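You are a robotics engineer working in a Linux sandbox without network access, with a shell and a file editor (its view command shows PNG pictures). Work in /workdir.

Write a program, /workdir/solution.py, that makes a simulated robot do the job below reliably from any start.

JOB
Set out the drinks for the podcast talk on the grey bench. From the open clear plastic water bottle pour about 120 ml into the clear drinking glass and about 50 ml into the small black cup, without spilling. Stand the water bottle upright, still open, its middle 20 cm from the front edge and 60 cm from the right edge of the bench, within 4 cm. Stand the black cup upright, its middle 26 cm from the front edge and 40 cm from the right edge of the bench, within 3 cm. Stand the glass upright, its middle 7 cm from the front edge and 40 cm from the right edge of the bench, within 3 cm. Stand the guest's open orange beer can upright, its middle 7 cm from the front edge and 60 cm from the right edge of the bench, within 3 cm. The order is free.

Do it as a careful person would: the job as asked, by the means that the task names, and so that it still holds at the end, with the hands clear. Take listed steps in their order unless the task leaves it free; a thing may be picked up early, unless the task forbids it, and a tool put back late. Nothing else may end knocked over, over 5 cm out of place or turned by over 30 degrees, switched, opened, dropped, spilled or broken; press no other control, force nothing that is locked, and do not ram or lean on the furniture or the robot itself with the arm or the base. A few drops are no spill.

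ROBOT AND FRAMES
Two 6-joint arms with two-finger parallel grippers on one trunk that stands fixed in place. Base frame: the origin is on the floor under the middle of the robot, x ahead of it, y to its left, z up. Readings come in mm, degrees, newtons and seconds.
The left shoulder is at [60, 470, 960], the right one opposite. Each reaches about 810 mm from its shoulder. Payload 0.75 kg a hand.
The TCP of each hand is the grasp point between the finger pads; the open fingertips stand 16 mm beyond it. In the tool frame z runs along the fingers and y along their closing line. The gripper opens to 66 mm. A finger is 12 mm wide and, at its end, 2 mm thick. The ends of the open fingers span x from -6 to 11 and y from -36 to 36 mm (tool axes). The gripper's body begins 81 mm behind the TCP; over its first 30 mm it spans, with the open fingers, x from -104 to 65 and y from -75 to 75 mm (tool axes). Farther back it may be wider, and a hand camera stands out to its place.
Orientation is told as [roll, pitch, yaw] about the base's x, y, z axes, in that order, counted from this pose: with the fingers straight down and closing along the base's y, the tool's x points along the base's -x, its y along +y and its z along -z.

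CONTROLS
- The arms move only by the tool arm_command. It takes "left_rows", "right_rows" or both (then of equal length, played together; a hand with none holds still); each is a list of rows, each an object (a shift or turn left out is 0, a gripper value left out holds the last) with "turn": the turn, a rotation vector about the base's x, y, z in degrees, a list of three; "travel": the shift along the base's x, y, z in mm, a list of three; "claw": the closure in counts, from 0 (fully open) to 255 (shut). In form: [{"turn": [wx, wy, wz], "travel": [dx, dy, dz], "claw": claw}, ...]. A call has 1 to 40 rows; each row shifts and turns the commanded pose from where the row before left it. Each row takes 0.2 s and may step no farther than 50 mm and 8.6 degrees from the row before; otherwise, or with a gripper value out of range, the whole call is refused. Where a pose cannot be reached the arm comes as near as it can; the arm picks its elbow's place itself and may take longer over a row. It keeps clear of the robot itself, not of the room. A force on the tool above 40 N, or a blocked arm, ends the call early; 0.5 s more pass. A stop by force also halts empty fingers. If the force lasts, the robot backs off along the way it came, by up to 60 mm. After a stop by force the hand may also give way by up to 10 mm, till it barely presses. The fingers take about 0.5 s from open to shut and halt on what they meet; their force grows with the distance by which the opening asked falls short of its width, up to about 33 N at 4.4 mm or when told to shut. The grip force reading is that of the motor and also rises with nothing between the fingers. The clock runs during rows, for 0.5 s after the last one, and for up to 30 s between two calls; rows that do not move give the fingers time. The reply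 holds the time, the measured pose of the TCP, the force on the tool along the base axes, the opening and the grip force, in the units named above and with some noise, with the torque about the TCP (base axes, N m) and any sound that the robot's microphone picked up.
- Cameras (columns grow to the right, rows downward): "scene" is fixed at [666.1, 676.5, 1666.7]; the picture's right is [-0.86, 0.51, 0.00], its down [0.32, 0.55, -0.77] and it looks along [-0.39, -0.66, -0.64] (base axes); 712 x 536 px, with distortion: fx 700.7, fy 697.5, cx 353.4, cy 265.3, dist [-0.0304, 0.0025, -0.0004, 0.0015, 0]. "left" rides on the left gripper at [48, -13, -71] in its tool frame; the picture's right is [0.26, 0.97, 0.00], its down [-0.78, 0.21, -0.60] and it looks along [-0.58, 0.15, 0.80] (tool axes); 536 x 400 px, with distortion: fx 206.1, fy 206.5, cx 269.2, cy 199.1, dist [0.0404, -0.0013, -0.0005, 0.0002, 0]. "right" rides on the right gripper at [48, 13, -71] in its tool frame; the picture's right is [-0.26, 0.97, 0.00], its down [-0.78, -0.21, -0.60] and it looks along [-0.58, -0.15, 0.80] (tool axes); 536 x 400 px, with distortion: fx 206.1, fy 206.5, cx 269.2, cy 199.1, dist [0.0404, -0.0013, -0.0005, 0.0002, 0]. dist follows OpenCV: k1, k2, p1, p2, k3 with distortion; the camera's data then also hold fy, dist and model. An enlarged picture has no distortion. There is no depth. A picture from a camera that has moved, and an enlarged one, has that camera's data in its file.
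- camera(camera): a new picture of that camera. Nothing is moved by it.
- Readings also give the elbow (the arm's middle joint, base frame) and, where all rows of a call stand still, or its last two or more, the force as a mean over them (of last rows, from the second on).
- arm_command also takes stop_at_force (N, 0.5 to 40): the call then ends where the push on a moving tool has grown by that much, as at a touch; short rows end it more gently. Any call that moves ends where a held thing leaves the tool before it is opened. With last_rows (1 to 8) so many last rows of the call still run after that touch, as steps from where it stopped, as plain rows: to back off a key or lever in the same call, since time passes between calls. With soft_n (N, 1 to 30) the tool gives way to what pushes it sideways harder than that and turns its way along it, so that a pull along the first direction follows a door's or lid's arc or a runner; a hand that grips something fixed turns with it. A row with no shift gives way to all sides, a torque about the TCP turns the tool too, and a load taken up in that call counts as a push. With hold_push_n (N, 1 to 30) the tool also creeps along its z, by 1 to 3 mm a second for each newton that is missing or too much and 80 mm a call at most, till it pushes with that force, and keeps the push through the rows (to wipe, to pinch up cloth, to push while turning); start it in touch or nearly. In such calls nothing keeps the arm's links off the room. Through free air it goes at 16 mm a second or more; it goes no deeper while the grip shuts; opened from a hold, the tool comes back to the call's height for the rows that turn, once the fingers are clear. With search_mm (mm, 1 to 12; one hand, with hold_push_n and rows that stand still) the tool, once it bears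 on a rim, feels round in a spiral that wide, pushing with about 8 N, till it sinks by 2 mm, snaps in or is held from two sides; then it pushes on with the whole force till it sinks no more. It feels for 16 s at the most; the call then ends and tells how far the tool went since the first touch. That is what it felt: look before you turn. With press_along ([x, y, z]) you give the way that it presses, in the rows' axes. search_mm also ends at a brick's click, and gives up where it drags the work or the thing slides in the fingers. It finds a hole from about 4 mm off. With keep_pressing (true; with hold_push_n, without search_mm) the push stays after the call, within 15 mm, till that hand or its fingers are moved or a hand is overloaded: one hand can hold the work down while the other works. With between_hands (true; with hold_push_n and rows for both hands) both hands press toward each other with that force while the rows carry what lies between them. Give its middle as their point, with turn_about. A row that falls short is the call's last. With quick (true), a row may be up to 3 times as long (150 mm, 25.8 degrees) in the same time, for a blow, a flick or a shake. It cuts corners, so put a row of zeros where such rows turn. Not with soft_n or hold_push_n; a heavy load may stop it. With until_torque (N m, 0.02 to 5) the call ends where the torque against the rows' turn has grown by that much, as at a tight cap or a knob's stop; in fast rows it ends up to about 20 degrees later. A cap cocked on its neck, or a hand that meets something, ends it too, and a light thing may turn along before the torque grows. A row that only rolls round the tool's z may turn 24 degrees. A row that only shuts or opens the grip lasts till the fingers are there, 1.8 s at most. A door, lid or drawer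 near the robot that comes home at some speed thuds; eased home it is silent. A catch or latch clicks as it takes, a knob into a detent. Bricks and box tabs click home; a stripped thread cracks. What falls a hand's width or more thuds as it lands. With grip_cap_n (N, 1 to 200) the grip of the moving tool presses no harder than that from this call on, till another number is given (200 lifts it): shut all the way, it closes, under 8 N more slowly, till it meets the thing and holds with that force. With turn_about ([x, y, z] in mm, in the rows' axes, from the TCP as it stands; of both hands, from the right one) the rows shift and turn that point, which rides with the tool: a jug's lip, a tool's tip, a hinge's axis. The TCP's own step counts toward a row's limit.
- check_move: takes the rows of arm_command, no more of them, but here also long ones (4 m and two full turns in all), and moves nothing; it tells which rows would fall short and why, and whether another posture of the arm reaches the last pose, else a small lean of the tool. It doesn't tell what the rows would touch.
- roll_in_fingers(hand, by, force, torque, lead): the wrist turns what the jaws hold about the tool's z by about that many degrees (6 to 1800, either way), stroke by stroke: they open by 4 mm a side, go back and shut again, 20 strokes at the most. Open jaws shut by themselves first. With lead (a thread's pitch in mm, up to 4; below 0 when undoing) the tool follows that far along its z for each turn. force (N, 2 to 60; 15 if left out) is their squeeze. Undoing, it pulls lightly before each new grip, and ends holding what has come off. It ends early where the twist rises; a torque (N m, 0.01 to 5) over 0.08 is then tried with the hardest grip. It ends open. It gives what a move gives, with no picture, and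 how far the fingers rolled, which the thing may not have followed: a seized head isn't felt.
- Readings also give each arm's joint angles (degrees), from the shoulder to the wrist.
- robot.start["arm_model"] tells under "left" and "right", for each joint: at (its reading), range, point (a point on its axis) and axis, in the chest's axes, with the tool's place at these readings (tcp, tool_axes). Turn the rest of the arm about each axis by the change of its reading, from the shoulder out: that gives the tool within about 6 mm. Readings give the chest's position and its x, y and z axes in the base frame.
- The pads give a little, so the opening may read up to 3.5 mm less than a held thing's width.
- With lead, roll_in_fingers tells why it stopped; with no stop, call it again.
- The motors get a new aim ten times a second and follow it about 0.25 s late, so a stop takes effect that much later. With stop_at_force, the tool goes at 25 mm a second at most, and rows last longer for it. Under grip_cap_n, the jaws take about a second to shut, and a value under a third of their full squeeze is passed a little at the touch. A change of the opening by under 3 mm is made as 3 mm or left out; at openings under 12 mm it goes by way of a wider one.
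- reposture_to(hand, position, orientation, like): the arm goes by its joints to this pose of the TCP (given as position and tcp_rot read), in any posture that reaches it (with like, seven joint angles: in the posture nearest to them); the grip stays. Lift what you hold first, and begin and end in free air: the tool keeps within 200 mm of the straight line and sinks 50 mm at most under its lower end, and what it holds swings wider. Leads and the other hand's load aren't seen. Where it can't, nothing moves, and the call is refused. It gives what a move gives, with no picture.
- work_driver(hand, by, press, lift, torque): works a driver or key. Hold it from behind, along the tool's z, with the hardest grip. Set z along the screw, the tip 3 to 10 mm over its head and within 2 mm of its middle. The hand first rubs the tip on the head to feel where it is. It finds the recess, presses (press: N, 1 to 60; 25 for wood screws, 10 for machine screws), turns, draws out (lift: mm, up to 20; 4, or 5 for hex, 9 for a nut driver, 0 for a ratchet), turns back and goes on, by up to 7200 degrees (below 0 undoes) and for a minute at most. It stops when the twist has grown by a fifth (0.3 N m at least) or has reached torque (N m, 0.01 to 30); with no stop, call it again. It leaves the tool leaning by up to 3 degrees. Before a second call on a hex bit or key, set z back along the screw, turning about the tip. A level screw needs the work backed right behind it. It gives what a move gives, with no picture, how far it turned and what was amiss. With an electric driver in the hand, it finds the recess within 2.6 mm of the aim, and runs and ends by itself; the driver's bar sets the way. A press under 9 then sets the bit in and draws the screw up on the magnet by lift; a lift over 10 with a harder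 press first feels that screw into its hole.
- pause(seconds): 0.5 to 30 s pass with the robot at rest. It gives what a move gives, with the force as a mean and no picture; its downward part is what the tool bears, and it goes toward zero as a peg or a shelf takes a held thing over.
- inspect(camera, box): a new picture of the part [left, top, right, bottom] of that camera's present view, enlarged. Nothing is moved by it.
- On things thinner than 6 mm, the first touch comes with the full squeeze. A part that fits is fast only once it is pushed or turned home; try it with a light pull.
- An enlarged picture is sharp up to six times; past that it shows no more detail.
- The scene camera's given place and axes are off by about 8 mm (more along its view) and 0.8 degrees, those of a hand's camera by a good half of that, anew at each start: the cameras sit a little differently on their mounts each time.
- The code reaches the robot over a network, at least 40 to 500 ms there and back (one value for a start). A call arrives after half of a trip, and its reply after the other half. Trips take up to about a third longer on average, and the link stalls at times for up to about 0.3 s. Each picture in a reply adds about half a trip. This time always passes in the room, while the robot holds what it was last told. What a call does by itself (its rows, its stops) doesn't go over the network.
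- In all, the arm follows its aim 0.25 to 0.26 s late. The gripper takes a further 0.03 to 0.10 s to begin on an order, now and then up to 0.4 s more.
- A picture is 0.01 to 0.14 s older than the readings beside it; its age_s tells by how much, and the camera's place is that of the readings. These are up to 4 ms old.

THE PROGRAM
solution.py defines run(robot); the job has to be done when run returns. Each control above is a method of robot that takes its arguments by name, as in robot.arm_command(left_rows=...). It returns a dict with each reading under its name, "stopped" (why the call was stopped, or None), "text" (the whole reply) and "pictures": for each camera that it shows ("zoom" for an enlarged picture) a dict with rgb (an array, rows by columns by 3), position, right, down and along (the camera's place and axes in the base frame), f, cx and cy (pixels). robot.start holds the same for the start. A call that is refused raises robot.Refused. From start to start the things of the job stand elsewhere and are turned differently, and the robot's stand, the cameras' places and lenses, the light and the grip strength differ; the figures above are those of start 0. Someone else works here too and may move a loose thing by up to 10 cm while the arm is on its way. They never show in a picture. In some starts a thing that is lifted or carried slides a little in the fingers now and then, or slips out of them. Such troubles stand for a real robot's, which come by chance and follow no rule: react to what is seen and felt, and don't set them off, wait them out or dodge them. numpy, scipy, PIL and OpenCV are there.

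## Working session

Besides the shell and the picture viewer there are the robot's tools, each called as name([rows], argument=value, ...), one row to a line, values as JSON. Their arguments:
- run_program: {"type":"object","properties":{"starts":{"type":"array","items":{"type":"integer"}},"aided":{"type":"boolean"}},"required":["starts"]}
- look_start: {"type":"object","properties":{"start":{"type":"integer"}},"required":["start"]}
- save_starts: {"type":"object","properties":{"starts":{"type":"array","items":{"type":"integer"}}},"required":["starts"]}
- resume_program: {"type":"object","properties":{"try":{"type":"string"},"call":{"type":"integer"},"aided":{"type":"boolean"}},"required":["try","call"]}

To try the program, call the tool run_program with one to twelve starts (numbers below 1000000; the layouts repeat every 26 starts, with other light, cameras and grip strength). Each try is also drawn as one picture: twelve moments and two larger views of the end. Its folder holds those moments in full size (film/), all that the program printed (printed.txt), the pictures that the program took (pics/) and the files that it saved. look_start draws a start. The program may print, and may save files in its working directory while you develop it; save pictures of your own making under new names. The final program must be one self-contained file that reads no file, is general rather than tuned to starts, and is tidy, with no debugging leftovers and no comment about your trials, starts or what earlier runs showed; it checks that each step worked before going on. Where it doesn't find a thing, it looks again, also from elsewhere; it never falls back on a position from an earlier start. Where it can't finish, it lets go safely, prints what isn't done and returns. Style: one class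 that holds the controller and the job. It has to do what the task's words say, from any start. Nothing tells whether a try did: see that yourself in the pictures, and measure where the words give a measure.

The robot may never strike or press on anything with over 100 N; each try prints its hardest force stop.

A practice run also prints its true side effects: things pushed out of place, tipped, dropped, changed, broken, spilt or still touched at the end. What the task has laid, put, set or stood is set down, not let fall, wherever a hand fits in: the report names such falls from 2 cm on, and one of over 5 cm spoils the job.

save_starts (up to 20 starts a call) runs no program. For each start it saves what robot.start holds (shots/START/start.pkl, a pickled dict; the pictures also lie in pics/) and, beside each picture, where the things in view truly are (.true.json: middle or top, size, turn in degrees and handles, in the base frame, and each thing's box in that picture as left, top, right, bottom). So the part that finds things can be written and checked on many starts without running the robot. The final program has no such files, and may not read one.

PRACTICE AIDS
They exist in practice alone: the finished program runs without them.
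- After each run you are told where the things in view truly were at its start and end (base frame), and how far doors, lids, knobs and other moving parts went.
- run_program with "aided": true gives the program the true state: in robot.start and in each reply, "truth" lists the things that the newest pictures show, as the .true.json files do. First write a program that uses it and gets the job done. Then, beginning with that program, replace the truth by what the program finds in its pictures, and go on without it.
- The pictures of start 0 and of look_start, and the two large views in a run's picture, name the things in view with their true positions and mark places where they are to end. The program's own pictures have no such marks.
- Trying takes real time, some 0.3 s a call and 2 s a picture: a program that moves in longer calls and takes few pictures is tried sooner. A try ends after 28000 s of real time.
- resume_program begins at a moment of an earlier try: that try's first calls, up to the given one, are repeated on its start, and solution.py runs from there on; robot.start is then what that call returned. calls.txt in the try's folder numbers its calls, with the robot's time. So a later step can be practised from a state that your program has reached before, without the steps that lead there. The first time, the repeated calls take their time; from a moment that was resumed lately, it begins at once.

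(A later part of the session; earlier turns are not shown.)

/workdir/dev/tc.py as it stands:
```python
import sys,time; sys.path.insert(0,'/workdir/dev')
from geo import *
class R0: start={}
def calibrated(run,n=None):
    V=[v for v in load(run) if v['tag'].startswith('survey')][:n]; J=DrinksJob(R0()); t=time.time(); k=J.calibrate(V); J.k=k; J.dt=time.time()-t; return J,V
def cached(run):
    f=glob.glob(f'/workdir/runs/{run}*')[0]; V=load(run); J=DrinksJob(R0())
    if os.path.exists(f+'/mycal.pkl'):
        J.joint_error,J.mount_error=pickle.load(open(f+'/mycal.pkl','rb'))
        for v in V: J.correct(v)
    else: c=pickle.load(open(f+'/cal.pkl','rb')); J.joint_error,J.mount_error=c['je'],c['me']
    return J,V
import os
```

```bash
cd /workdir && cat src/20_cam.py src/30_calib.py src/40_find.py
```

```text
    # ----------------------------------------------------------------- cameras

    def photograph(self, camera, box=None):
        """A new view of a camera, or of a box in it; free of distortion, with its true pose."""
        if box is None:
            picture = self.robot.camera(camera=camera)["pictures"][camera]
        else:
            picture = self.robot.inspect(camera=camera, box=[int(v) for v in box])["pictures"]["zoom"]
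        focal = np.array([picture["f"], picture.get("fy", picture["f"])])
        image = np.ascontiguousarray(picture["rgb"])
        if "dist" in picture:
            lens = np.array([[focal[0], 0, picture["cx"]], [0, focal[1], picture["cy"]], [0, 0, 1]])
            maps = cv2.initUndistortRectifyMap(lens, np.asarray(picture["dist"]), None, lens,
                                               image.shape[1::-1], cv2.CV_32FC1)
            image = cv2.remap(image, *maps, cv2.INTER_CUBIC, borderMode=cv2.BORDER_REPLICATE)
        axes = Rotation.from_matrix(np.stack([picture[k] for k in ("right", "down", "along")], 1)).as_matrix()
        view = {"camera": camera, "image": image, "focal": focal,
                "centre": np.array([picture["cx"], picture["cy"]]),
                "read": (np.asarray(picture["position"], float), axes)}
        if camera != "scene":
            view.update(joints=self.read_joints(camera), opening=self.opening(camera))
        self.correct(view)
        return view

    def correct(self, view):
        """Puts a view's camera where the joint and mount errors found so far say it truly was."""
        camera, (place, axes) = view["camera"], view["read"]
        mount = self.mount_error[camera]
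        if camera == "scene":
            view["place"], view["axes"] = place + mount[:3], turn(mount[3:]) @ axes
            return
        read_place, read_axes = forward(camera, view["joints"])
        true_place, true_axes = forward(camera, view["joints"] + self.joint_error[camera])
        view["place"] = true_place + true_axes @ (read_axes.T @ (place - read_place) + mount[:3])
        view["axes"] = true_axes @ turn(mount[3:]) @ read_axes.T @ axes

    def enlarge(self, camera, point, radius):
        """An enlarged view of a ball round a point."""
        picture = self.robot.start["pictures"][camera]
        size = np.array(picture["rgb"].shape[1::-1])
        view = {"focal": picture["f"], "centre": np.array([picture["cx"], picture["cy"]])}
        if camera == "scene":
            view.update(place=picture["position"], axes=np.stack([picture[k] for k in ("right", "down", "along")], 1))
        else:
            tcp, tool = self.pose(camera)
            view.update(place=tcp + tool @ (CAMERA_PLACE[camera] + self.mount_error[camera][:3]),
                        axes=tool @ CAMERA_AXES[camera])
        ray = (point - view["place"]) @ view["axes"]
        half = size * np.clip(radius * view["focal"] * np.linalg.norm(ray) / ray[2] ** 2 / size[1], 1 / 12, 0.5)
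        middle = np.clip(project(view, point), half, size - half)
        return self.photograph(camera, np.round(np.r_[middle - half, middle + half]))

    def looking(self, hand, eye, target, roll=0.0, above=10.0):
        """Tool pose that has the hand's camera at eye and target so many degrees off the fingers' side."""
        ray = unit(np.asarray(target, float) - eye)
        axes = pointing(bearing(ray), np.degrees(np.arcsin(-ray[2])) + 35.2 - above)
        seen = axes @ CAMERA_AXES[hand] @ [0, -np.sin(np.radians(above)), np.cos(np.radians(above))]
        axes = turn(ray * roll) @ Rotation.align_vectors([ray], [seen])[0].as_matrix() @ axes
        return eye - axes @ CAMERA_PLACE[hand], axes

    def unhidden(self, view, margin=1.5):
        """Mask of the pixels that the picture's border and the camera's own fingers leave free."""
        mask = np.zeros(view["image"].shape[:2], np.uint8)
        mask[6:-6, 6:-6] = 1
        hand = view["camera"]
        if hand != "scene":
            tcp, tool = forward(hand, view["joints"] + self.joint_error[hand])
            for side in (-1, 1):
                corners = (FINGER_CORNERS + [0, view["opening"] / 2, 0]) * [1, side, 1]
                corners = corners[:, None] + margin * np.array([[1, 1, 0], [1, -1, 0], [-1, 1, 0], [-1, -1, 0]])
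                outline = project(view, tcp + corners.reshape(-1, 3) @ tool.T).astype(np.int32)
                cv2.fillConvexPoly(mask, cv2.convexHull(outline), 0)
        return mask

    @staticmethod
    def brightness(view):
        """A view's brightness, evened out between dim and bright light."""
        grey = view["image"].astype(np.float32).mean(2) + 2
        return np.clip(255 * (grey / np.percentile(grey, 98)) ** 0.6, 0, 255).astype(np.float32)

    # -------------------------------------------------------- self-calibration

    def landmarks(self, view):
        """Keypoint rays and descriptors, and the end rays of straight edges, in the camera's axes."""
        grey, mask = self.brightness(view).astype(np.uint8), self.unhidden(view, 9)
        own = dict(view, axes=np.eye(3))
        points, descriptors = cv2.SIFT_create(900, contrastThreshold=0.018).detectAndCompute(grey, mask)
        descriptors = np.sqrt(descriptors / descriptors.sum(1, keepdims=True))
        ends = cv2.createLineSegmentDetector(cv2.LSD_REFINE_STD, 0.8, 0.7, 1.5).detect(grey)[0]
        ends = ends.reshape(-1, 2, 2) + 0.125
        length = np.linalg.norm(ends[:, 0] - ends[:, 1], axis=1)
        inner = np.clip(ends[:, :1] + np.array([[0.15], [0.5], [0.85]]) * (ends[:, 1:] - ends[:, :1]),
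                        0, np.array(grey.shape[::-1]) - 1).astype(int)
        ends = ends[(length > 22) & mask[inner[..., 1], inner[..., 0]].all(1)]
        return sight(own, [np.subtract(p.pt, 0.25) for p in points]), descriptors, sight(own, ends)

    @staticmethod
    def pair_up(views, marks, gate):
        """Keypoints that look alike in two views and whose rays meet within gate degrees."""
        pairs = []
        for i, j in itertools.combinations(range(len(views)), 2):
            base = views[j]["place"] - views[i]["place"]
            one, two = marks[i][0] @ views[i]["axes"].T, marks[j][0] @ views[j]["axes"].T
            off = np.cross(unit(base), one) @ two.T
            ahead = (one @ unit(base))[:, None] - two @ unit(base)
            parallax = one @ two.T
            slack = np.radians(gate)
            possible = (np.abs(off) < slack) & (ahead > -slack) & (parallax > 0.35)
            likeness = np.where(possible, marks[i][1] @ marks[j][1].T, 0)
            second, first = np.sort(np.c_[likeness, np.zeros(len(one))], 1)[:, -2:].T
            best = likeness.argmax(1)
            sure = ((first > 0.88) & (1 - first < 0.6 * (1 - np.maximum(second, 0.8)))
                    & (likeness.argmax(0)[best] == np.arange(len(one))))
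            pairs += [(i, j, *marks[i][0][k], *marks[j][0][best[k]]) for k in np.flatnonzero(sure)]
        pairs = np.array(pairs).reshape(-1, 8)
        return pairs[:, 0].astype(int), pairs[:, 1].astype(int), pairs[:, 2:5], pairs[:, 5:]

    @staticmethod
    def fingertips(hand, views):
        """Rays, in the camera's axes, to the corners of the two open fingertips."""
        views = [view for view in views if view["camera"] == hand]
        backlit = np.percentile([view["image"].mean(2) for view in views], 80, 0).astype(np.float32)
        in_tool = dict(views[0], place=CAMERA_PLACE[hand], axes=CAMERA_AXES[hand])
        across, along = np.meshgrid(*[np.arange(-18, 18, 0.125)] * 2)
        corners = []
        for tip in FINGERTIPS:
            ray = unit(tip - CAMERA_PLACE[hand])
            sideways = unit(np.cross(ray, [1.0, 0, 0]))
            pixels = project(in_tool, tip + across[..., None] * sideways + along[..., None] * np.cross(sideways, ray))
            patch = cv2.remap(backlit, pixels.astype(np.float32), None, cv2.INTER_CUBIC)
            dark = (patch < np.percentile(patch, [4, 70]).mean()).astype(np.uint8)
            _, parts, sizes, _ = cv2.connectedComponentsWithStats(dark)
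            jut = np.where(parts == 1 + sizes[1:, cv2.CC_STAT_AREA].argmax(), along - np.sign(tip[1]) * across, -np.inf)
            corners.append(pixels.reshape(-1, 2)[jut.argmax()])
        return sight(dict(in_tool, axes=np.eye(3)), corners)

    def calibrate(self, views):
        """Finds the joints' zero errors and the cameras' mount errors from a set of views.

        The rays to one spot have to meet, most straight edges of the room run along the base's
        axes, and the fingertips are where the hand has them. Returns how many keypoint pairs agree.
        """
        marks = [self.landmarks(view) for view in views]
        owner = np.concatenate([np.full(len(mark[2]), k) for k, mark in enumerate(marks)])
        ends = np.concatenate([mark[2] for mark in marks])
        sheets, middles = np.cross(ends[:, 0], ends[:, 1]), unit(ends.sum(1))
        sharpness = np.array([view["focal"][0] for view in views]).clip(None, 400) / 206
        tips = {hand: self.fingertips(hand, views) for hand in SHOULDER}
        hand_spread = [0.8, 0.25, 0.35, 2.5, 2.5, 2.5, 4, 4, 4, 0.4, 0.4, 0.4]
        spread = np.array(hand_spread * 2 + [8, 8, 8, 0.8, 0.8, 0.8])

        def adopt(errors):
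            for hand, part in (("left", errors[:12]), ("right", errors[12:24])):
                self.joint_error[hand], self.mount_error[hand] = part[:6], part[6:]
            self.mount_error["scene"] = errors[24:]
            for view in views:
                self.correct(view)
            return np.array([view["place"] for view in views]), np.array([view["axes"] for view in views])

        def misfit(errors, first, second, one, two):
            places, axes = adopt(errors)
            one, two = np.einsum("nij,nj->ni", axes[first], one), np.einsum("nij,nj->ni", axes[second], two)
            base = unit(places[second] - places[first])
            lever = np.hypot(np.linalg.norm(np.cross(base, one), axis=1) / sharpness[second],
                             np.linalg.norm(np.cross(base, two), axis=1) / sharpness[first])
            apart = np.einsum("ni,ni->n", np.cross(base, one), two) / (lever + 0.05)
            across = np.sqrt(np.maximum(1 - np.einsum("nij,nj->ni", axes[owner], middles) ** 2, 0.02))
            skew = np.einsum("nij,nj->ni", axes[owner], sheets) / across * sharpness[owner, None] / 1.5
            astray = []
            for hand in SHOULDER:
                view = next(view for view in views if view["camera"] == hand)
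                tcp, tool = forward(hand, view["joints"] + self.joint_error[hand])
                astray += [*(unit(tcp + FINGERTIPS @ tool.T - view["place"]) @ view["axes"] - tips[hand]).ravel()]
            return np.degrees(np.r_[apart, skew[np.arange(len(skew)), np.abs(skew).argmin(1)], astray])

        errors = np.zeros(len(spread))
        adopt(errors)
        for gate, scales in ((7.0, (3.0, 2.0, 1.2, 0.8, 0.5, 0.3)), (1.0, (0.3, 0.2, 0.15)), (0.5, (0.12,) * 4)):
            pairs = self.pair_up(views, marks, gate)
            for scale in scales:
                residual = misfit(errors, *pairs)
                slope = np.array([misfit(errors + step, *pairs) - residual for step in np.diag(spread / 1000)]).T * 1000
                scale = np.repeat([scale, min(scale, 0.07 + scale / 5), 0.06], [len(pairs[0]), len(owner), 12])
                shift = np.zeros(len(spread))
                for _ in range(8):
                    weight = 1.5 / scale ** 2 / (1 + ((residual + slope @ shift) / scale) ** 2 / 2) ** 2
                    weight[-12:] = scale[-12:] ** -2
                    shift = -np.linalg.solve((slope.T * weight) @ slope + np.eye(len(spread)),
                                             (slope.T * weight) @ residual + errors / spread)
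                errors = errors + shift * spread
            adopt(errors)
        return int((np.abs(misfit(errors, *pairs)[:len(pairs[0])]) < 0.2).sum())


    # ---------------------------------------------------------- finding things

    @staticmethod
    def colours(view):
        """Maps, from 0 to 1, of the colours by which the things are known."""
        if "colours" not in view:
            red, green, blue = np.log(cv2.GaussianBlur(view["image"].astype(np.float32), (0, 0), 0.6) + 4).transpose(2, 0, 1)
            warm, cool = red - green, blue - green
            warm, cool = warm - np.median(warm), cool - np.median(cool)
            view["colours"] = {name: np.clip(share, 0, 1).astype(np.float32) for name, share in {
                "orange": np.minimum(warm - 0.25, -cool) * 4,
                "yellow": np.minimum(-cool - 0.15, 0.55 - warm) * 3,
                "green": np.minimum(-warm - 0.08, -cool - 0.03) * 5,
                "dark": (np.percentile(green, 70) - green - 0.3) * 3 - np.abs(warm) * 3}.items()}
        return view["colours"]

    @staticmethod
    def edges(view, blur):
        """Edge strength and direction (as a doubled angle) per pixel, whatever the contrast."""
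        if ("edges", blur) not in view:
            image = cv2.GaussianBlur(np.sqrt(view["image"].astype(np.float32) + 2), (0, 0), 0.5 + blur / 4)
            gx, gy = cv2.Scharr(image, -1, 1, 0), cv2.Scharr(image, -1, 0, 1)
            tensor = np.dstack([(gx * gx - gy * gy).sum(2), 2 * (gx * gy).sum(2), (gx * gx + gy * gy).sum(2)])
            tensor = cv2.GaussianBlur(tensor, (0, 0), blur)
            usual = cv2.GaussianBlur(tensor[..., 2], (0, 0), 2 * blur + 1) + 3 * np.median(tensor[..., 2])
            view["edges", blur] = tensor[..., :2] / np.sqrt(usual * (usual + tensor[..., 2]))[..., None]
        return view["edges", blur]

    @staticmethod
    def sample(layer, pixels):
        """Values of a picture layer at an array of rows of pixels; zero outside."""
        return np.concatenate([cv2.remap(layer, part.astype(np.float32), None, cv2.INTER_LINEAR)
                               for part in np.array_split(pixels, len(pixels) // 30000 + 1)])

    def along_edges(self, view, points, tangents, blur):
        """How well the view's edges bear out a line at these points, and which points are in view."""
        pixels = project(view, points)
        way = project(view, points + tangents) - pixels
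        doubled = np.stack([way[..., 1] ** 2 - way[..., 0] ** 2, -2 * way[..., 0] * way[..., 1]], -1)
        doubled /= np.linalg.norm(doubled, axis=-1, keepdims=True) + 1e-9
        seen = self.sample(self.unhidden(view), pixels)
        return (self.sample(self.edges(view, blur), pixels) * doubled).sum(-1) * seen, seen

    def likeness(self, view, name, places, slack, frames=np.eye(3)):
        """How much the view speaks for the thing at each place (turned by frames), and how much of it is in view."""
        thing, places, to_base = THINGS[name], places[:, None], np.swapaxes(frames, -1, -2)
        offset = (view["place"] - places) @ frames * [1, 1, 0]
        near, distance = unit(offset), np.linalg.norm(offset, axis=-1, keepdims=True)
        side = np.cross(UP, near)

        def surface(radius, height, angle):
            outward = near * np.cos(angle) + side * np.sin(angle)
            return places + (outward * radius + UP * height) @ to_base, np.cross(UP, outward) @ to_base

        lines = [surface(radius, height, np.radians(np.linspace(-span, span, span // 12, endpoint=span < 170))[:, None])
                 for radius, height, span in thing["rims"]]
        radius, height = np.linspace(*thing["wall"], 6).T[..., None]
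        for sign in (-1, 1):
            points = surface(radius, height, sign * np.arccos(np.minimum(radius / distance, 1)))[0]
            lines.append((points, unit(points[:, -1:] - points[:, :1]) + 0 * points))
        scale = view["focal"][0] / np.linalg.norm(view["place"] - lines[0][0].mean((0, 1)))
        blur = float(np.clip(round(slack * scale * 2) / 2, 1, 6))
        match, seen = self.along_edges(view, *(np.concatenate(part, 1) for part in zip(*lines)), blur)
        score, shown = match.mean(1), seen.mean(1)
        for colour, radius, lowest, highest, span in thing["paint"]:
            height = np.resize([lowest, highest, (lowest + highest) / 2], 9)[:, None]
            pixels = project(view, surface(radius, height, np.radians(np.linspace(-span, span, 9))[:, None])[0])
            paint = (self.sample(self.colours(view)[colour], pixels) - 0.4) * self.sample(self.unhidden(view), pixels)
            score = score + 0.3 * paint.mean(1) / len(thing["paint"])
        return score, shown

    def search(self, views, name, middle, reach, slack=1.5):
        """The likeliest free place of a thing within reach of middle, and its score per view that shows it."""
        def best(middle, reach, step, count):
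            xs, ys = (np.arange(-half, half + 0.01, step) for half in np.broadcast_to(reach, 2))
            places = middle + np.stack(np.meshgrid(xs, ys, [0.0]), -1).reshape(-1, 3)
            score, shown = np.hstack([np.sum([self.likeness(view, name, part, max(step / 2, slack)) for view in views], 0)
                                      for part in np.array_split(places, len(places) // 2000 + 1)])
            grid = score - 0.5 * THINGS[name]["sure"] * shown
            for other, place in self.at.items():
                grid[(other != name) & (np.linalg.norm(places - place, axis=1) < 55)] = -9
            grid = grid.reshape(len(ys), len(xs)).astype(np.float32)
            peaks = np.flatnonzero(grid == cv2.dilate(grid, np.ones((7, 7))))
            return [(grid.flat[k], places[k], score[k] / max(shown[k], 0.6))
                    for k in peaks[np.argsort(-grid.flat[peaks])[:count]]]

        found = max((best(peak[1], 5, 1.0, 1)[0] for peak in best(middle, reach, 4.0, 4)), key=lambda peak: peak[0])
        return best(found[1], 1.0, 0.2, 1)[0][1:]

    def find_bench(self, views):
        """The bench's front right corner, from the straight edges at the height of its top; None if unclear."""
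        def support(xs, ys, way):
            points = np.stack(np.broadcast_arrays(xs, ys, BENCH), -1)
            return sum(self.along_edges(view, points, way, 1.0)[0].mean(1) for view in views)

        xs, ys = np.arange(150.0, 450.0), np.arange(-950.0, -450.0)
        front = support(xs[:, None], np.linspace(-500, 300, 80), [0, 1, 0])
        along = xs[front.argmax()] + np.r_[np.linspace(5, 70, 40), np.linspace(80, 400, 25)]
        right = support(along, ys[:, None], [1, 0, 0])
        if min(front.max(), right.max()) < 1.5:
            return None
        return np.array([xs[front.argmax()], ys[right.argmax()], BENCH])

    def survey(self):
        """Looks the bench over, calibrates arms and cameras by those views, and finds the bench and the things."""
        views = []
        for shift in ([0] * 6, [6, 3, -3, 8, -6, -30], [-6, 3, -3, -8, 6, 30]):
            for hand, postures in SURVEY.items():
                for posture in postures:
                    self.reposture(hand, np.add(posture, shift, dtype=float))
                    views.append(self.photograph(hand))
                self.reposture(hand, REST)
            views.append(self.photograph("scene"))
            views = views[-27:]
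            self.at = {}
            self.corner = self.find_bench(views) if self.calibrate(views) > 150 else None
            if self.corner is None:
                continue
            for name in ("can", "cup", "bottle", "glass"):
                place, score = self.search(views, name, self.corner + [210, 650, 0], (200, 400))
                if score > 0.6 * THINGS[name]["sure"]:
                    self.at[name] = place
            if len(self.at) == len(THINGS):
                return
        missing = ["bench"] if self.corner is None else [name for name in THINGS if name not in self.at]
        raise RuntimeError(f"the {' and the '.join(missing)} can't be found")

    def fit(self, view, name, poses, spread):
        """Changes of about that spread with which poses(changes) matches a view best; None if nothing does."""
        chance, sure = np.random.default_rng(0), THINGS[name]["sure"]
        changes = chance.normal(size=(8000, len(spread)))
        for slack in (2.0, 1.2, 0.8, 0.5, 0.4):
            places, frames = poses(changes * spread)
            score, shown = self.likeness(view, name, places, slack, frames)
            ranks = np.argsort(0.01 * (changes ** 2).sum(1) + 0.5 * sure * shown - score)[:100]
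            leaders = changes[ranks]
            first, second, third = leaders[chance.integers(100, size=(3, 2000))]
            changes = np.vstack([leaders, first + (second - third) * chance.uniform(0, 0.7, (2000, 1))])
        return leaders[0] * spread if score[ranks[0]] > 0.8 * sure * max(shown[ranks[0]], 0.6) else None

    def watch(self, hand, name, leeway):
        """A hand camera's close view of a thing, and where its foot is in that view; None if not within leeway."""
        height, expected = THINGS[name]["height"], self.at[name]
        view = self.enlarge(hand, expected + UP * 0.55 * height, 0.32 * height + 44)
        shift = self.fit(view, name, lambda shifts: (expected + shifts, np.eye(3)), [10, 10, 5])
        return view, expected + shift if shift is not None and np.hypot(*shift[:2]) < leeway else None

    def look_out(self, hand, aside=0.0):
        """Holds a hand high and drawn in, its camera towards the things."""
        waist = bearing(self.corner + [170, 540, 0] - SHOULDER[hand]) + aside
        self.travel(hand, np.r_[waist, REST[1:]])

    def refresh(self):
        """Looks with all cameras where the things stand now; returns the names of those that weren't seen."""
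        middle = self.corner + [190, 580, 60]
        views = [self.enlarge(camera, middle, 330) for camera in ("left", "right", "scene")]
        unseen = []
        for name, last in list(self.at.items()):
            place, score = self.search(views, name, last, 8)
            if score < 1.3 * THINGS[name]["sure"]:
                elsewhere, better = self.search(views, name, last, 130)
                if better > score + 0.1:
                    place, score = elsewhere, better
            if score > THINGS[name]["sure"]:
                self.at[name] = place
            else:
                unseen.append(name)
        return unseen

    def look_round(self):
        """Finds all things anew, from several sides if need be."""
        unseen = set(self.at)
        for aside in (0, -20, 20):
            for hand in SHOULDER:
                self.look_out(hand, aside)
            unseen &= set(self.refresh())
            if not unseen:
                return
        self.survey()
```

```bash
cd /workdir && cat dev/x.sh && cat dev/e18.py && cat dev/ed.py && cat dev/tq.py
```

```text
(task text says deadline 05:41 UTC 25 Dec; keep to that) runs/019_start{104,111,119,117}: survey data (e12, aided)
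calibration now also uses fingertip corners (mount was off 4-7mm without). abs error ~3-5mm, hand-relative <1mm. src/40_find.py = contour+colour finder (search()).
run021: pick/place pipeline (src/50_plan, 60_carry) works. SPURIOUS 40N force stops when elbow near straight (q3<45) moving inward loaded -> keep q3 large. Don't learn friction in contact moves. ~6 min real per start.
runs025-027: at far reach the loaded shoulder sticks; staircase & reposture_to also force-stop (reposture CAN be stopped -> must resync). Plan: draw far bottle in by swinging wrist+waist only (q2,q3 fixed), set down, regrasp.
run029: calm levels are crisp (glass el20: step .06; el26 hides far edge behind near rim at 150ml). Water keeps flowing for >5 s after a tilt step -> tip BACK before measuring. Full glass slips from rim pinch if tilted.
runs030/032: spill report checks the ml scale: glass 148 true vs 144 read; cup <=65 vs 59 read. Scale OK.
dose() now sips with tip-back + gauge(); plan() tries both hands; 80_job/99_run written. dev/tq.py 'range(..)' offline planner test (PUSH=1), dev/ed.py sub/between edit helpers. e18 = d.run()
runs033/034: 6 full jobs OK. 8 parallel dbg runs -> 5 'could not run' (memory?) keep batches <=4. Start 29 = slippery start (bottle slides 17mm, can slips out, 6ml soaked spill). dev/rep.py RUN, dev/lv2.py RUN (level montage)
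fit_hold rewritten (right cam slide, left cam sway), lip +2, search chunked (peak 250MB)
#!/bin/sh
# experiment build: src parts (without the tail) + dbg + dev/$1.py
cd /workdir; cat $(ls src/*.py | grep -v 99_) dev/dbg.py > dev/core.py; cat dev/core.py dev/$1.py > solution.py; python3 -m py_compile solution.py
def body(d):
    d.tag='survey'; d.run()
    print({n:(d.at[n]-d.goal(n))[:2].round() for n in d.at})
def sub(path, old, new):
    s=open(path).read(); assert s.count(old)==1,(path,old[:50],s.count(old)); open(path,'w').write(s.replace(old,new))
def between(path, start, end, new):
    s=open(path).read(); a=s.index(start); b=s.index(end,a) if end else len(s); open(path,'w').write(s[:a]+new+s[b:])
"""offline planner test on real (n<26) or random layouts, with one thing pushed aside"""
import sys,time,os; sys.path.insert(0,'/workdir/dev')
from tc import *
from tp import world
class Off(DrinksJob):
    out=''
    def look_round(s): pass
    def look_out(s,*a): pass
    def travel(s,*a): pass
    def dose(s,n,st): s.poured[n]=DRINKS[n]
    def holds(s): return True
    def tip_to(s,*a): return True
    def foot(s): return s.f,s.a
    def pick(s,h,a):
        n=h['name']; s.hold=h; s.f,s.a=s.at.pop(n),a
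        s.out+='| %s %s d%d s%+d %d q%d'%(n[:3],h['hand'][0],round(np.degrees(np.arcsin(-h['axes'][2,2]))),np.sign(h['offset'][1]),round(a-bearing(s.f-SHOULDER[h['hand']])),s.carrying(h,s.f+UP*LIFT,a)[0][2])
        if s.poured.get(n): s.out+=' FULL'
        return True
    def transport(s,e,a):
        r=s.route(s.hold,s.f,s.a,e,a)
        if r is None: s.out+=' NOROUTE'; return False
        s.f,s.a=e,a; s.qm=min(q[2] for q in r); return True
    def vantage(s,n,st):
        q=super().vantage(n,st); p,R=forward('left',q); eye=p+R@CAMERA_PLACE['left']-s.at[n]-UP*.8*THINGS[n]['height']
        s.out+=' [%s %d/%d v%d/%d]'%(n[0],round(st[0]-bearing(s.at[n]-SHOULDER['right'])),st[1],np.linalg.norm(eye),round(np.degrees(np.arcsin(unit(eye)[2])))); return q
    def put_down(s):
        n=s.hold['name']; s.out+=' >%s%d q%d '%('' if np.linalg.norm(s.f-s.goal(n))<1 else str((s.f-s.corner)[:2].astype(int)),round(s.a-bearing(s.f-SHOULDER[s.hold['hand']])),s.qm); s.at[n]=s.f+np.r_[s.rng.uniform(-8,8,2),0]; s.hold=None
BOX={'bottle':(515,625,-65,55),'glass':(435,625,-200,-85),'cup':(315,480,-220,-20),'can':(325,475,95,305)}
OFF=[(0,0)]*4+[(0,-50),(0,-100),(0,-100),(0,-150),(-50,-50),(-50,-50),(-50,-100),(50,-50),(50,-100)]
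def make(s):
    rng=np.random.default_rng(s+1000*int(os.environ.get('SEED',0))); J=Off(R0()); J.rng=rng
    if s<26:
        W=world(s); J.corner=W.corner; J.at={n:p+np.r_[rng.uniform(-5,5,2),0] for n,p in W.at.items()}
    else:
        o=OFF[rng.integers(len(OFF))]; J.corner=np.array([290+o[0],-600+o[1],BENCH])
        while True:
            J.at={n:np.array([rng.uniform(*b[:2])+o[0],rng.uniform(*b[2:])+o[1],BENCH]) for n,b in BOX.items()}
            if min(np.linalg.norm(a-b) for a,b in itertools.combinations(J.at.values(),2))>100: break
    if os.environ.get('PUSH'):
        while True:
            n=list(BOX)[rng.integers(4)]; p=J.at[n]+heading(rng.uniform(0,360))*rng.uniform(40,100); r=p-J.corner
            if 40<r[0]<345 and r[1]>365 and not(r[0]>235 and r[1]>780) and min(np.linalg.norm(p-q) for k,q in J.at.items() if k!=n)>100: J.at[n]=p; J.out+='push '+n; break
    return J
if __name__=='__main__':
    for s in eval(sys.argv[1]):
        J=make(s); t=time.time(); start={n:(p-J.corner)[:2].astype(int).tolist() for n,p in J.at.items()}
        try: J.work()
        except RuntimeError as e: J.out+=' FAIL %s %s'%(e,start)
        print(s,J.corner[:2],J.out,'%.0fs'%(time.time()-t),flush=True)
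```

```bash
cd /workdir && cat dev/fh3.py && cat dev/dbg.py && cat dev/rep.py && ls runs | tail -20
```

```text
import sys; sys.path.insert(0,'/workdir/dev')
exec(open('/workdir/dev/fh.py').read().split("if __name__")[0])
ims=[]
for f in sorted(glob.glob('/workdir/runs/%s*/views.pkl'%sys.argv[1])):
    try: V=pickle.load(open(f,'rb'))
    except Exception: continue
    c=pickle.load(open(f.replace('views','cal'),'rb')); J=DrinksJob(R0()); J.joint_error,J.mount_error=c['je'],c['me']
    W=[(v,V[i+1]) for i,v in enumerate(V) if v['tag']=='fit' and v['camera']=='right']; print(f)
    J.hold={'offset':np.array([3,0,90.]),'axes':pointing(0,10)}
    for k,(v,l) in enumerate(W):
        T=v['truth']['water bottle']; J.pose=lambda h:v['tool'][h]; J.photograph=lambda c:v; J.enlarge=lambda *a:l
        t=time.time(); J.fit_hold(); h=J.hold; p,R=v['tool']['right']; F=R@h['axes'].T; foot=p-F@h['offset']
        print(h['offset'],turn_vector(h['axes']@pointing(0,10).T),'neck x %.1f'%((foot+F[:,2]*212-p)@(R@pointing(0,10).T)[:,0]),foot+F[:,2]*106.5-T['centre'],'%.1f'%np.degrees(np.arccos(F[2,2])),T['tilt'],'%.2fs'%(time.time()-t))
        if 0: ims.append(cv2.resize(overlay(l,foot,F),(402,300),interpolation=cv2.INTER_AREA))


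import pickle
np.set_printoptions(suppress=True,linewidth=200,precision=1)
_LOG=[]
def lp(*a): _LOG.append(' '.join(str(np.round(x,2) if isinstance(x,(float,np.floating)) else x) for x in a))
NAMES={'bottle':'water bottle','glass':'glass','cup':'mixing cup','can':'open beer can'}
CAL={10:dict(right=[5.6,1.8,-2,-.5,0,.2,-.4,-.1,.5,1.7,-1.4,1.5],left=[-3.3,.8,-5.2,.3,.3,0,1.1,-.2,0,-2.9,-.7,.5]),
     4:dict(right=[-.9,-.6,2.5,.1,-.1,-.2,.6,-.1,-.2,-1.8,-1.6,-1.5],left=[-1.9,-2.3,7,.4,-.2,.2,0,-.3,.3,-.2,.7,2.8])}
class Spy:
    def __init__(s,r): s.r=r; s.truth={}; s.n=0; s.Refused=r.Refused; s.start=r.start; s.take(r.start)
    def take(s,x):
        for t in x.get('truth') or []: s.truth[t['name']]=t
        if 'time_s' in x: s.t=x['time_s']
        return x
    def __getattr__(s,k):
        def f(**a):
            s.n+=1; x=s.take(getattr(s.r,k)(**a))
            if x.get('stopped'): lp('STOPPED',s.n,x['stopped'])
            for l in x['text'].split('\n'):
                if any(w in l for w in('sound','reach','short','slip','left the','heard')): lp('TEXT',s.n,l[:200])
            return x
        return f
class Dbg(DrinksJob):
    def __init__(s,robot):
        super().__init__(Spy(robot)); s.views=[]; s.tag=''
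    def restore(s,run):
        c=pickle.load(open(f'/workdir/runs/{run}/cal.pkl','rb')); s.joint_error,s.mount_error=c['je'],c['me']; s.corner=c.get('corner'); s.at=c.get('at',{})
        s.robot.start=dict(s.robot.start,pictures={c:s.robot.camera(camera=c)['pictures'][c] for c in('left','right','scene')})
        for h in SHOULDER: s.command[h]=s.read_joints(h)
    def cal(s,k):
        for h in SHOULDER: s.mount_error[h]=np.array(CAL[k][h][:6],float); s.joint_error[h]=np.array(CAL[k][h][6:],float)
    def photograph(s,camera,box=None):
        v=super().photograph(camera,box); v['tag']=s.tag; v['box']=box; v['call']=s.robot.n; v['truth']=dict(s.robot.truth); v['t']=s.robot.t
        v['tool']={h:s.pose(h) for h in SHOULDER}; v['width']={h:s.opening(h) for h in SHOULDER}; s.views.append(v)
        for o in s.views[:-(30 if s.tag=='survey' and len(s.views)<20 else 4)]:
            for k in [k for k in o if not isinstance(k,str) or k=='colours']: del o[k]
        return v
    def move(s,hand,place,axes,*a,**k):
        n=s.robot.n; r=super().move(hand,place,axes,*a,**k); p,R=s.pose(hand)
        lp(f'#{s.robot.n} t{s.robot.t} move',hand[0],s.robot.n-n,place,'miss',p-place,turn_vector(R@axes.T),'q',s.joints(hand).round(0),'w',s.opening(hand),'F%d'%np.linalg.norm(s.state[hand+'_wrist_force'])); return r
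    def grip(s,hand,width):
        r=super().grip(hand,width); lp(f'#{s.robot.n} grip',hand[0],width,'->',s.opening(hand),s.state[hand+'_grip_force'],s.pose(hand)[0]); return r
    def search(s,views,name,middle,reach,*a,**k):
        p,sc=super().search(views,name,middle,reach,*a,**k); t=s.robot.truth.get(NAMES[name])
        lp(f'   search {name} v{len(s.views)-1} n{len(views)} r{np.max(reach)}',p[:2],'%.2f'%sc,'err',(p[:2]-t['centre'][:2]) if t else None); return p,sc
    def find_bench(s,views):
        c=super().find_bench(views); t=s.robot.truth.get('face towel'); lp('bench',c,np.array(t['centre'][:2])-[231,174] if t else None); return c
    def calibrate(s,views):
        k=super().calibrate(views); lp('calib',k,s.joint_error,s.mount_error); return k
    def pick(s,hold,az):
        s.tag='pick '+hold['name']; lp('PICK',hold['name'],hold['offset'],'dip',np.degrees(np.arcsin(-hold['axes'][2,2])),'az',az); r=super().pick(hold,az); lp('PICKED',r); s.tr(hold['name']); s.tag='after '+hold['name']; return r
    def transport(s,end,az):
        r=super().transport(end,az); lp('TRANSPORTED',r,end); s.tr(s.hold['name']); return r
    def put_down(s):
        n=s.hold['name']; super().put_down(); lp('PUT',n,s.at[n]); s.tr(n)
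    def reposture(s,hand,q):
        super().reposture(hand,q); lp(f'#{s.robot.n} t{s.robot.t} repost',hand[0],q.round(0),'miss',s.joints(hand)-q)
    def fit_hold(s):
        t=s.tag; s.tag='fit'; super().fit_hold(); s.tag=t; h=s.hold; p,R=s.pose(h['hand']); F=R@h['axes'].T; T=s.robot.truth.get(NAMES[h['name']]); H=THINGS[h['name']]['height']
        lp('   fit','v',len(s.views)-1,'off',h['offset'],'lean',turn_vector(h['axes']@pointing(0,10).T),'mid err',(p+F@(UP*H/2-h['offset'])-T['centre']) if T else None,'tilt %.1f'%np.degrees(np.arccos(F[2,2])),T and T['tilt'])
    def tip_to(s,name,st,t):
        r=super().tip_to(name,st,t); p,R=s.pose('right'); F=R@s.hold['axes'].T; lip=p+F@(UP*212.5-s.hold['offset']); lip=lip+turn(s.tipped(name,st,t)[2])@heading(sum(st))*10.8-s.at[name]
        lp(f'#{s.robot.n} t{s.robot.t} tip',name,'%.1f -> %.1f'%(t,s.tilt(st)),r,'lip',np.array([lip@heading(sum(st)),lip@heading(sum(st)+90),lip[2]]),'poured %.0f'%s.poured[name],'R %.0f brink %.0f'%(retained(s.tilt(st)),s.brink),'w',s.opening('right')); return r
    def water_edge(s,v,n,p):
        h,S=super().water_edge(v,n,p); k=S.argmax(); v['vessel']=(n,p); lp('   water v',len(s.views)-1,'h %.2f step %.3f second %.3f ml %.0f'%(h[k],S[k],S[np.abs(h-h[k])>3].max(),content(n,h[k]))); return h,S
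    def watch(s,h,n,l):
        t=s.tag; s.tag=f'watch{l} '+n; r=super().watch(h,n,l); s.tag=t
        T=s.robot.truth.get(NAMES[n]); lp('WATCH' if l<22 else '   watch',l,n,'v',len(s.views)-1,None if r[1] is None else r[1]-s.at[n],'err',r[1]-np.r_[T['centre'][:2],BENCH] if T and r[1] is not None else None)
        return r
    def vantage(s,n,st):
        q=super().vantage(n,st); lp('POUR',n,'stance',np.array(st),'swing %.0f'%(st[0]-bearing(s.at[n]-SHOULDER['right'])),'vantage',q); return q
    def txy(s,n): return np.r_[s.robot.truth[NAMES[n]]['centre'][:2],BENCH]
    def tr(s,n):
        t=s.robot.truth.get(NAMES[n])
        if t: lp('   truth',n,t['centre'],'tilt',t['tilt'],'yaw',t['yaw'],t['foot_top_z'])
    def save(s):
        pickle.dump([{k:x for k,x in v.items() if isinstance(k,str) and k!='colours'} for v in s.views],open('views.pkl','wb')); open('log.txt','w').write('\n'.join(_LOG)+'\n')
        pickle.dump(dict(je=s.joint_error,me=s.mount_error,corner=s.corner,at=s.at,hold=s.hold,poured=s.poured),open('cal.pkl','wb'))
def run(robot):
    d=Dbg(robot)
    try: body(d)
    except Exception:
        import traceback; lp(traceback.format_exc()); print(traceback.format_exc()[-600:])
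    finally: d.save()
"""short report of dbg runs"""
import sys,glob,re
for f in sorted(glob.glob(f'/workdir/runs/{sys.argv[1]}*/log.txt')):
    print('=====',f.split('/')[-2]); L=open(f).read().split('\n'); out=''
    for i,l in enumerate(L):
        if l.startswith(('STOPPED','TEXT','Trace')): out+='\n  !! '+l[:170]+'\n'
        elif l.startswith('calib'): out+=l[:10]+' '
        elif l.startswith('PICK '): out+='\n'+re.sub(r'\s+',' ',l)[5:]+' '
        elif l.startswith(('PICKED','TRANSP')): out+=l.split()[0][0]+l.split()[1][0]+' '
        elif ' grip ' in l and ' 0 ->' in l: out+='w'+l.split()[5]+' '
        elif l.startswith('   truth'): out+='t'+l.split('tilt ')[1].split()[0]+' '
        elif l.startswith('PUT'):
            m=re.findall(r'-?\d+\.?\d*',l); t=re.findall(r'-?\d+\.?\d*',L[i+1]); out+='PUT(%+.0f,%+.0f) '%(float(t[0])-float(m[0]),float(t[1])-float(m[1]))
        elif l.startswith('POUR'): out+='\n  '+l.split()[1]+': '
        elif ' tip ' in l and 'water' not in l:
            if i+1<len(L) and i+2<len(L) and ' tip ' in L[i+1]: out+=' | '+l.split('-> ')[1].split()[0]+':'
        elif l.startswith('   water'): p=l.split(); out+=' %s(%s)'%(p[-1],p[6].lstrip('0')[:4])
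    print(out)
029_start32
030_start32
031_start32
032_start32
033_start50
033_start56
033_start67
034_start26
034_start27
034_start28
034_start29
034_start33
034_start34
034_start35
034_start36
035_start29
036_start53
036_start57
036_start58
036_start59
```

```bash
cd /workdir && cat dev/t4.py; cat dev/t5.py; cat dev/t6.py; cat dev/tp.py; cat dev/tc.py
```

```text
import sys; sys.path.insert(0,'/workdir/dev')
from tq import *
J=Off(R0()); J.corner=np.array([338,-655,915.]); J.at={n:J.goal(n) for n in('glass','cup')}; J.at['can']=np.array([396,235,915.])
for off,lean in (((3,0,90),0),((-1.3,-2.4,91.6),9.4),((-13.8,-1,82),-2)):
  hold={**GRIPS['bottle'],'name':'bottle','hand':'right','offset':np.array(off,float),'axes':turn([0,lean,0])@pointing(0,10)}
  for name in ('glass','cup'):
    print(off,lean,name)
    for side in (90,80,70,60):
        row=''
        for swing in range(-30,56,5):
            st=bearing(J.at[name]-SHOULDER['right'])+swing,side
            P,C=zip(*(J.carrying(hold,*J.tipped(name,st,t),ignore=[name]) for t in range(0,106,7)))
            if min(C)==-np.inf: row+='  j%-3d '%(7*int(np.argmin(C)))
            elif min(C)<12: row+='  c%-3d '%min(C)
            elif np.abs(np.diff(P,axis=0)).max()>=25: row+='  s    '
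            else: row+=' %2d/%-3d'%(min(C),P[0][3])
        print(side,row)
import sys; sys.path.insert(0,'/workdir/dev')
from tq import *
J=Off(R0()); J.corner=np.array([338,-655,915.]); J.at={n:J.goal(n) for n in('glass','cup')}; J.at['can']=np.array([396,235,915.]); J.at['bottle']=np.array([482,-363,915.])
g=J.goal('bottle'); h,first,last=J.pouring_plan('bottle',g); del J.at['bottle']; print(first,last,bearing(g-SHOULDER['right']))
hold={**h,'offset':np.array([-13.8,-1,82.]),'axes':turn([0,-2,0])@pointing(0,10)}
s=np.array([655,-365,915.])
for H in (h,hold):
    print(J.carrying(H,s+UP*LIFT,41.9),J.carrying(H,g+UP*LIFT,last), J.azimuths(H,g,12))
    for az in np.arange(0,90,10): 
        r=J.route(H,s,41.9,g,az); print(az,J.carrying(H,g+UP*LIFT,az),r is not None and len(r))
import sys; sys.path.insert(0,'/workdir/dev')
from tq import *
for cx,cy in ((240,-650),(290,-600),(290,-750),(340,-650),(340,-700)):
  J=Off(R0()); J.corner=np.array([cx,cy,915.]); J.at={n:J.goal(n) for n in('glass','cup')}; J.at['can']=J.corner+[60,850,0]
  hold={**GRIPS['bottle'],'name':'bottle','hand':'right','offset':np.array((3,0,90.)),'axes':pointing(0,10)}
  g=J.goal('bottle'); prev=(J.corner+[280,600,0],); prev+=(bearing(prev[0]-SHOULDER['right'])-15,)
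  for name in('glass','cup',None):
    if name:
        S=J.stances(hold,name)
        if not S: print(cx,cy,name,'none'); continue
        st=S[0]; nxt=J.tipped(name,st,0)[0]-UP*LIFT,st[0]
    else: nxt=g,bearing(g-SHOULDER['right'])-15
    r=J.route(hold,*prev,*nxt)
    print(cx,cy,name,name and (len(S),round(st[0]-bearing(J.at[name]-SHOULDER['right'])),st[1]),r and ('q3>=%d'%min(q[2] for q in r),'c>=%d'%min(J.clearance(J.balls('right',q,64)) for q in r),' '.join('%d,%d'%tuple((forward('right',q)[0]-J.corner)[:2]) for q in r[::3]))); prev=nxt
import sys,time; sys.path.insert(0,'/workdir/dev')
from tc import *
import truth as tr
rng=np.random.default_rng(int(os.environ.get('SEED',0)))
def world(s):
    T=tr.truth(s); o=np.nan_to_num(tr.offset(T)) if s!=9 else np.array([50,-100]); J=DrinksJob(R0()); J.corner=np.array([290+o[0],-600+o[1],BENCH])
    J.at={n:np.r_[T[NAMES[n]]['centre'][:2],BENCH] for n in THINGS if NAMES[n] in T}; return J
if __name__=='__main__':
 for s in (map(int,sys.argv[1:]) if sys.argv[1:] else range(26)):
    J=world(s)
    if len(J.at)<4 or np.isnan(J.corner[0]): print(s,'incomplete',list(J.at),J.corner); continue
    out=f'{s} {J.corner[:2]} '; t=time.time()
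    _='surv %d '%min(J.clearance(J.balls(h,a+(b-a)*k)) for h in SURVEY for P in [[np.array([0,-19,91,0,109,0.])]+[np.array(q,float) for q in SURVEY[h]]+[REST]] for a,b in zip(P,P[1:]) for k in np.linspace(0,1,10))
    try:
      for names in(['cup','glass'],'pour',['bottle'],['can']):
        if names=='pour':
          while True:
            g=J.goal('bottle'); plan=J.plan('bottle',g)
            if plan is None or J.swung(plan[0],J.at['bottle'],plan[1],g) is not None:
                n,g=J.next_move(['bottle']); h,a,b=J.plan(n,g); r=J.route(h,J.at[n],a,g,b); S=SHOULDER[h['hand']]
                out+='| PRE %s%s d%d %d/%d q3 %d-%d '%(n[:3],(g-J.corner)[:2],round(np.degrees(np.arcsin(-h['axes'][2,2]))),round(a-bearing(J.at[n]-S)),round(b-bearing(g-S)),min(q[2] for q in r),max(q[2] for q in r)); J.at[n]=g; continue
            h,a,b=plan; J.hold=h; f=J.at.pop('bottle'); out+='| B d%d q3 %d'%(round(np.degrees(np.arcsin(-h['axes'][2,2]))),J.carrying(h,f+UP*LIFT,a)[0][2])
            for n in DRINKS:
                S=J.stances(h,n)
                for k,st in enumerate(S[:5]):
                    e=J.tipped(n,st,0)[0]-UP*LIFT
                    if J.route(h,f,a,e,st[0]): break
                else: raise RuntimeError('no stance %s %d'%(n,len(S)))
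                f,a=e,st[0]; q=J.vantage(n,st); p,R=forward('left',q); eye=p+R@CAMERA_PLACE['left']-J.at[n]-UP*.8*THINGS[n]['height']
                out+=' %s #%d/%d %d/%d v%d/%d'%(n[0],k,len(S),round(st[0]-bearing(J.at[n]-SHOULDER['right'])),st[1],np.linalg.norm(eye),round(np.degrees(np.arcsin(unit(eye)[2]))))
            if not J.route(h,f,a,g,b): raise RuntimeError('no way back')
            J.at['bottle']=g; break
          continue
        while (todo:=[n for n in names if np.linalg.norm(J.at[n]-J.goal(n))>16]):
            n,g=J.next_move(todo); h,a,b=J.plan(n,g); r=J.route(h,J.at[n],a,g,b); S=SHOULDER[h['hand']]
            out+='| %s%s d%d s%+d %d/%d q%d '%(n[:3],'' if np.linalg.norm(g-J.goal(n))<1 else str((g-J.corner)[:2]),round(np.degrees(np.arcsin(-h['axes'][2,2]))),np.sign(h['offset'][1]),round(a-bearing(J.at[n]-S)),round(b-bearing(g-S)),min(q[2] for q in r)); J.at[n]=g+np.r_[rng.uniform(-11,11,2),0]
    except RuntimeError as e: out+='FAIL '+str(e)
    print(out,'%.0fs'%(time.time()-t))
import sys,time; sys.path.insert(0,'/workdir/dev')
from geo import *
class R0: start={}
def calibrated(run,n=None):
    V=[v for v in load(run) if v['tag'].startswith('survey')][:n]; J=DrinksJob(R0()); t=time.time(); k=J.calibrate(V); J.k=k; J.dt=time.time()-t; return J,V
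def cached(run):
    f=glob.glob(f'/workdir/runs/{run}*')[0]; V=load(run); J=DrinksJob(R0())
    if os.path.exists(f+'/mycal.pkl'):
        J.joint_error,J.mount_error=pickle.load(open(f+'/mycal.pkl','rb'))
        for v in V: J.correct(v)
    else: c=pickle.load(open(f+'/cal.pkl','rb')); J.joint_error,J.mount_error=c['je'],c['me']
    return J,V
import os
```

```bash
cd /workdir && sh dev/x.sh e18 && timeout 560 python3 dev/fh3.py '03[46]' 2>&1 | awk 'NR<=400' | cut -c1-150 | awk '/views.pkl/{print; n=0; next} {n++; if(n==1||n%4==0) print}'
```

```text
/workdir/runs/034_start26/views.pkl
[ 1.8  0.5 90.3] [0.  2.8 0. ] neck x -7.7 [-1.9  0.1 -0.8] 59.3 59 0.67s
[ 0.8  0.9 89.1] [0. 3. 0.] neck x -7.1 [-2.1  2.  -1.3] 75.7 76 0.60s
[ 1.1  0.4 89.2] [0. 3. 0.] neck x -7.6 [-1.7  2.4 -1. ] 83.9 84 0.54s
[ 2.2  0.2 91.7] [0.  3.9 0. ] neck x -10.3 [-1.7 -1.  -2.8] 85.7 86 0.58s
/workdir/runs/034_start28/views.pkl
[-6.4  0.2 83.5] [0.  1.2 0. ] neck x 3.7 [3.5 3.7 1.8] 59.5 59 0.55s
[-5.4 -0.  83.5] [-0.   0.8  0. ] neck x 3.7 [3.1 4.  1.8] 76.8 76 0.65s
[-5.1  0.3 84.1] [0.  0.4 0. ] neck x 4.3 [2.4 3.5 1.5] 82.9 83 0.70s
[-9.   0.3 84.3] [-0.   2.1  0. ] neck x 4.3 [4.8 4.  1.1] 84.2 85 0.61s
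/workdir/runs/034_start29/views.pkl
[  1.5   0.7 105.1] [ 0.  -0.6 -0. ] neck x -0.5 [-1.3 -0.4  2. ] 59.7 60 0.63s
[  1.8   1.5 104.9] [ 0.  -0.4  0. ] neck x -1.0 [-2.  -0.2  2.5] 75.8 76 0.59s
[  1.    1.4 104.8] [ 0.  -0.1  0. ] neck x -0.8 [-1.6  0.7  2.2] 81.4 81 0.55s
[-2.1  3.4 97.8] [0.  8.2 0. ] neck x -14.2 [1.5 9.1 2. ] 83.5 85 0.56s
/workdir/runs/036_start53/views.pkl
[-0.3  0.2 83.2] [-0.   0.3 -0. ] neck x -0.3 [-0.7  1.8  3.2] 54.7 54 0.54s
[-0.3  0.7 83.5] [-0.  0. -0.] neck x 0.3 [-1.2  2.2  2.8] 75.5 75 0.53s
[-4.5  0.2 83.7] [-0.   1.1 -0. ] neck x 2.1 [-1.   2.8  1.9] 82.6 83 0.57s
[-5.8 -0.3 83.8] [-0.   5.4 -0. ] neck x -6.2 [0.2 8.1 0.6] 84.3 85 0.54s
/workdir/runs/036_start57/views.pkl
[ 0.   1.4 83.6] [-0.   1.1 -0. ] neck x -2.6 [-7.   0.1  4.5] 54.6 55 0.56s
[-0.   2.3 83.7] [-0.   1.3 -0. ] neck x -3.0 [-7.  -0.2  4.3] 75.4 76 0.53s
[-0.1  2.3 84. ] [ 0.   1.4 -0. ] neck x -3.2 [-7.5 -0.4  3.9] 82.6 83 0.56s
[-0.2  1.6 84. ] [ 0.  4. -0.] neck x -8.7 [-6.6 -0.2  3.5] 83.8 85 0.57s
/workdir/runs/036_start58/views.pkl
/workdir/runs/036_start59/views.pkl
[11.3 -0.6 91.1] [0.  2.7 0. ] neck x -17.0 [-6.1 -3.5  3.8] 53.7 53 0.55s
[ 4.1  0.  92.4] [0.  6.9 0. ] neck x -18.4 [-1.4  0.6 -0.3] 75.1 76 0.60s
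[ 1.1  0.1 80. ] [0.  8.8 0. ] neck x -21.4 [-22.1 -12.2   8.6] 76.4 83 0.61s
```

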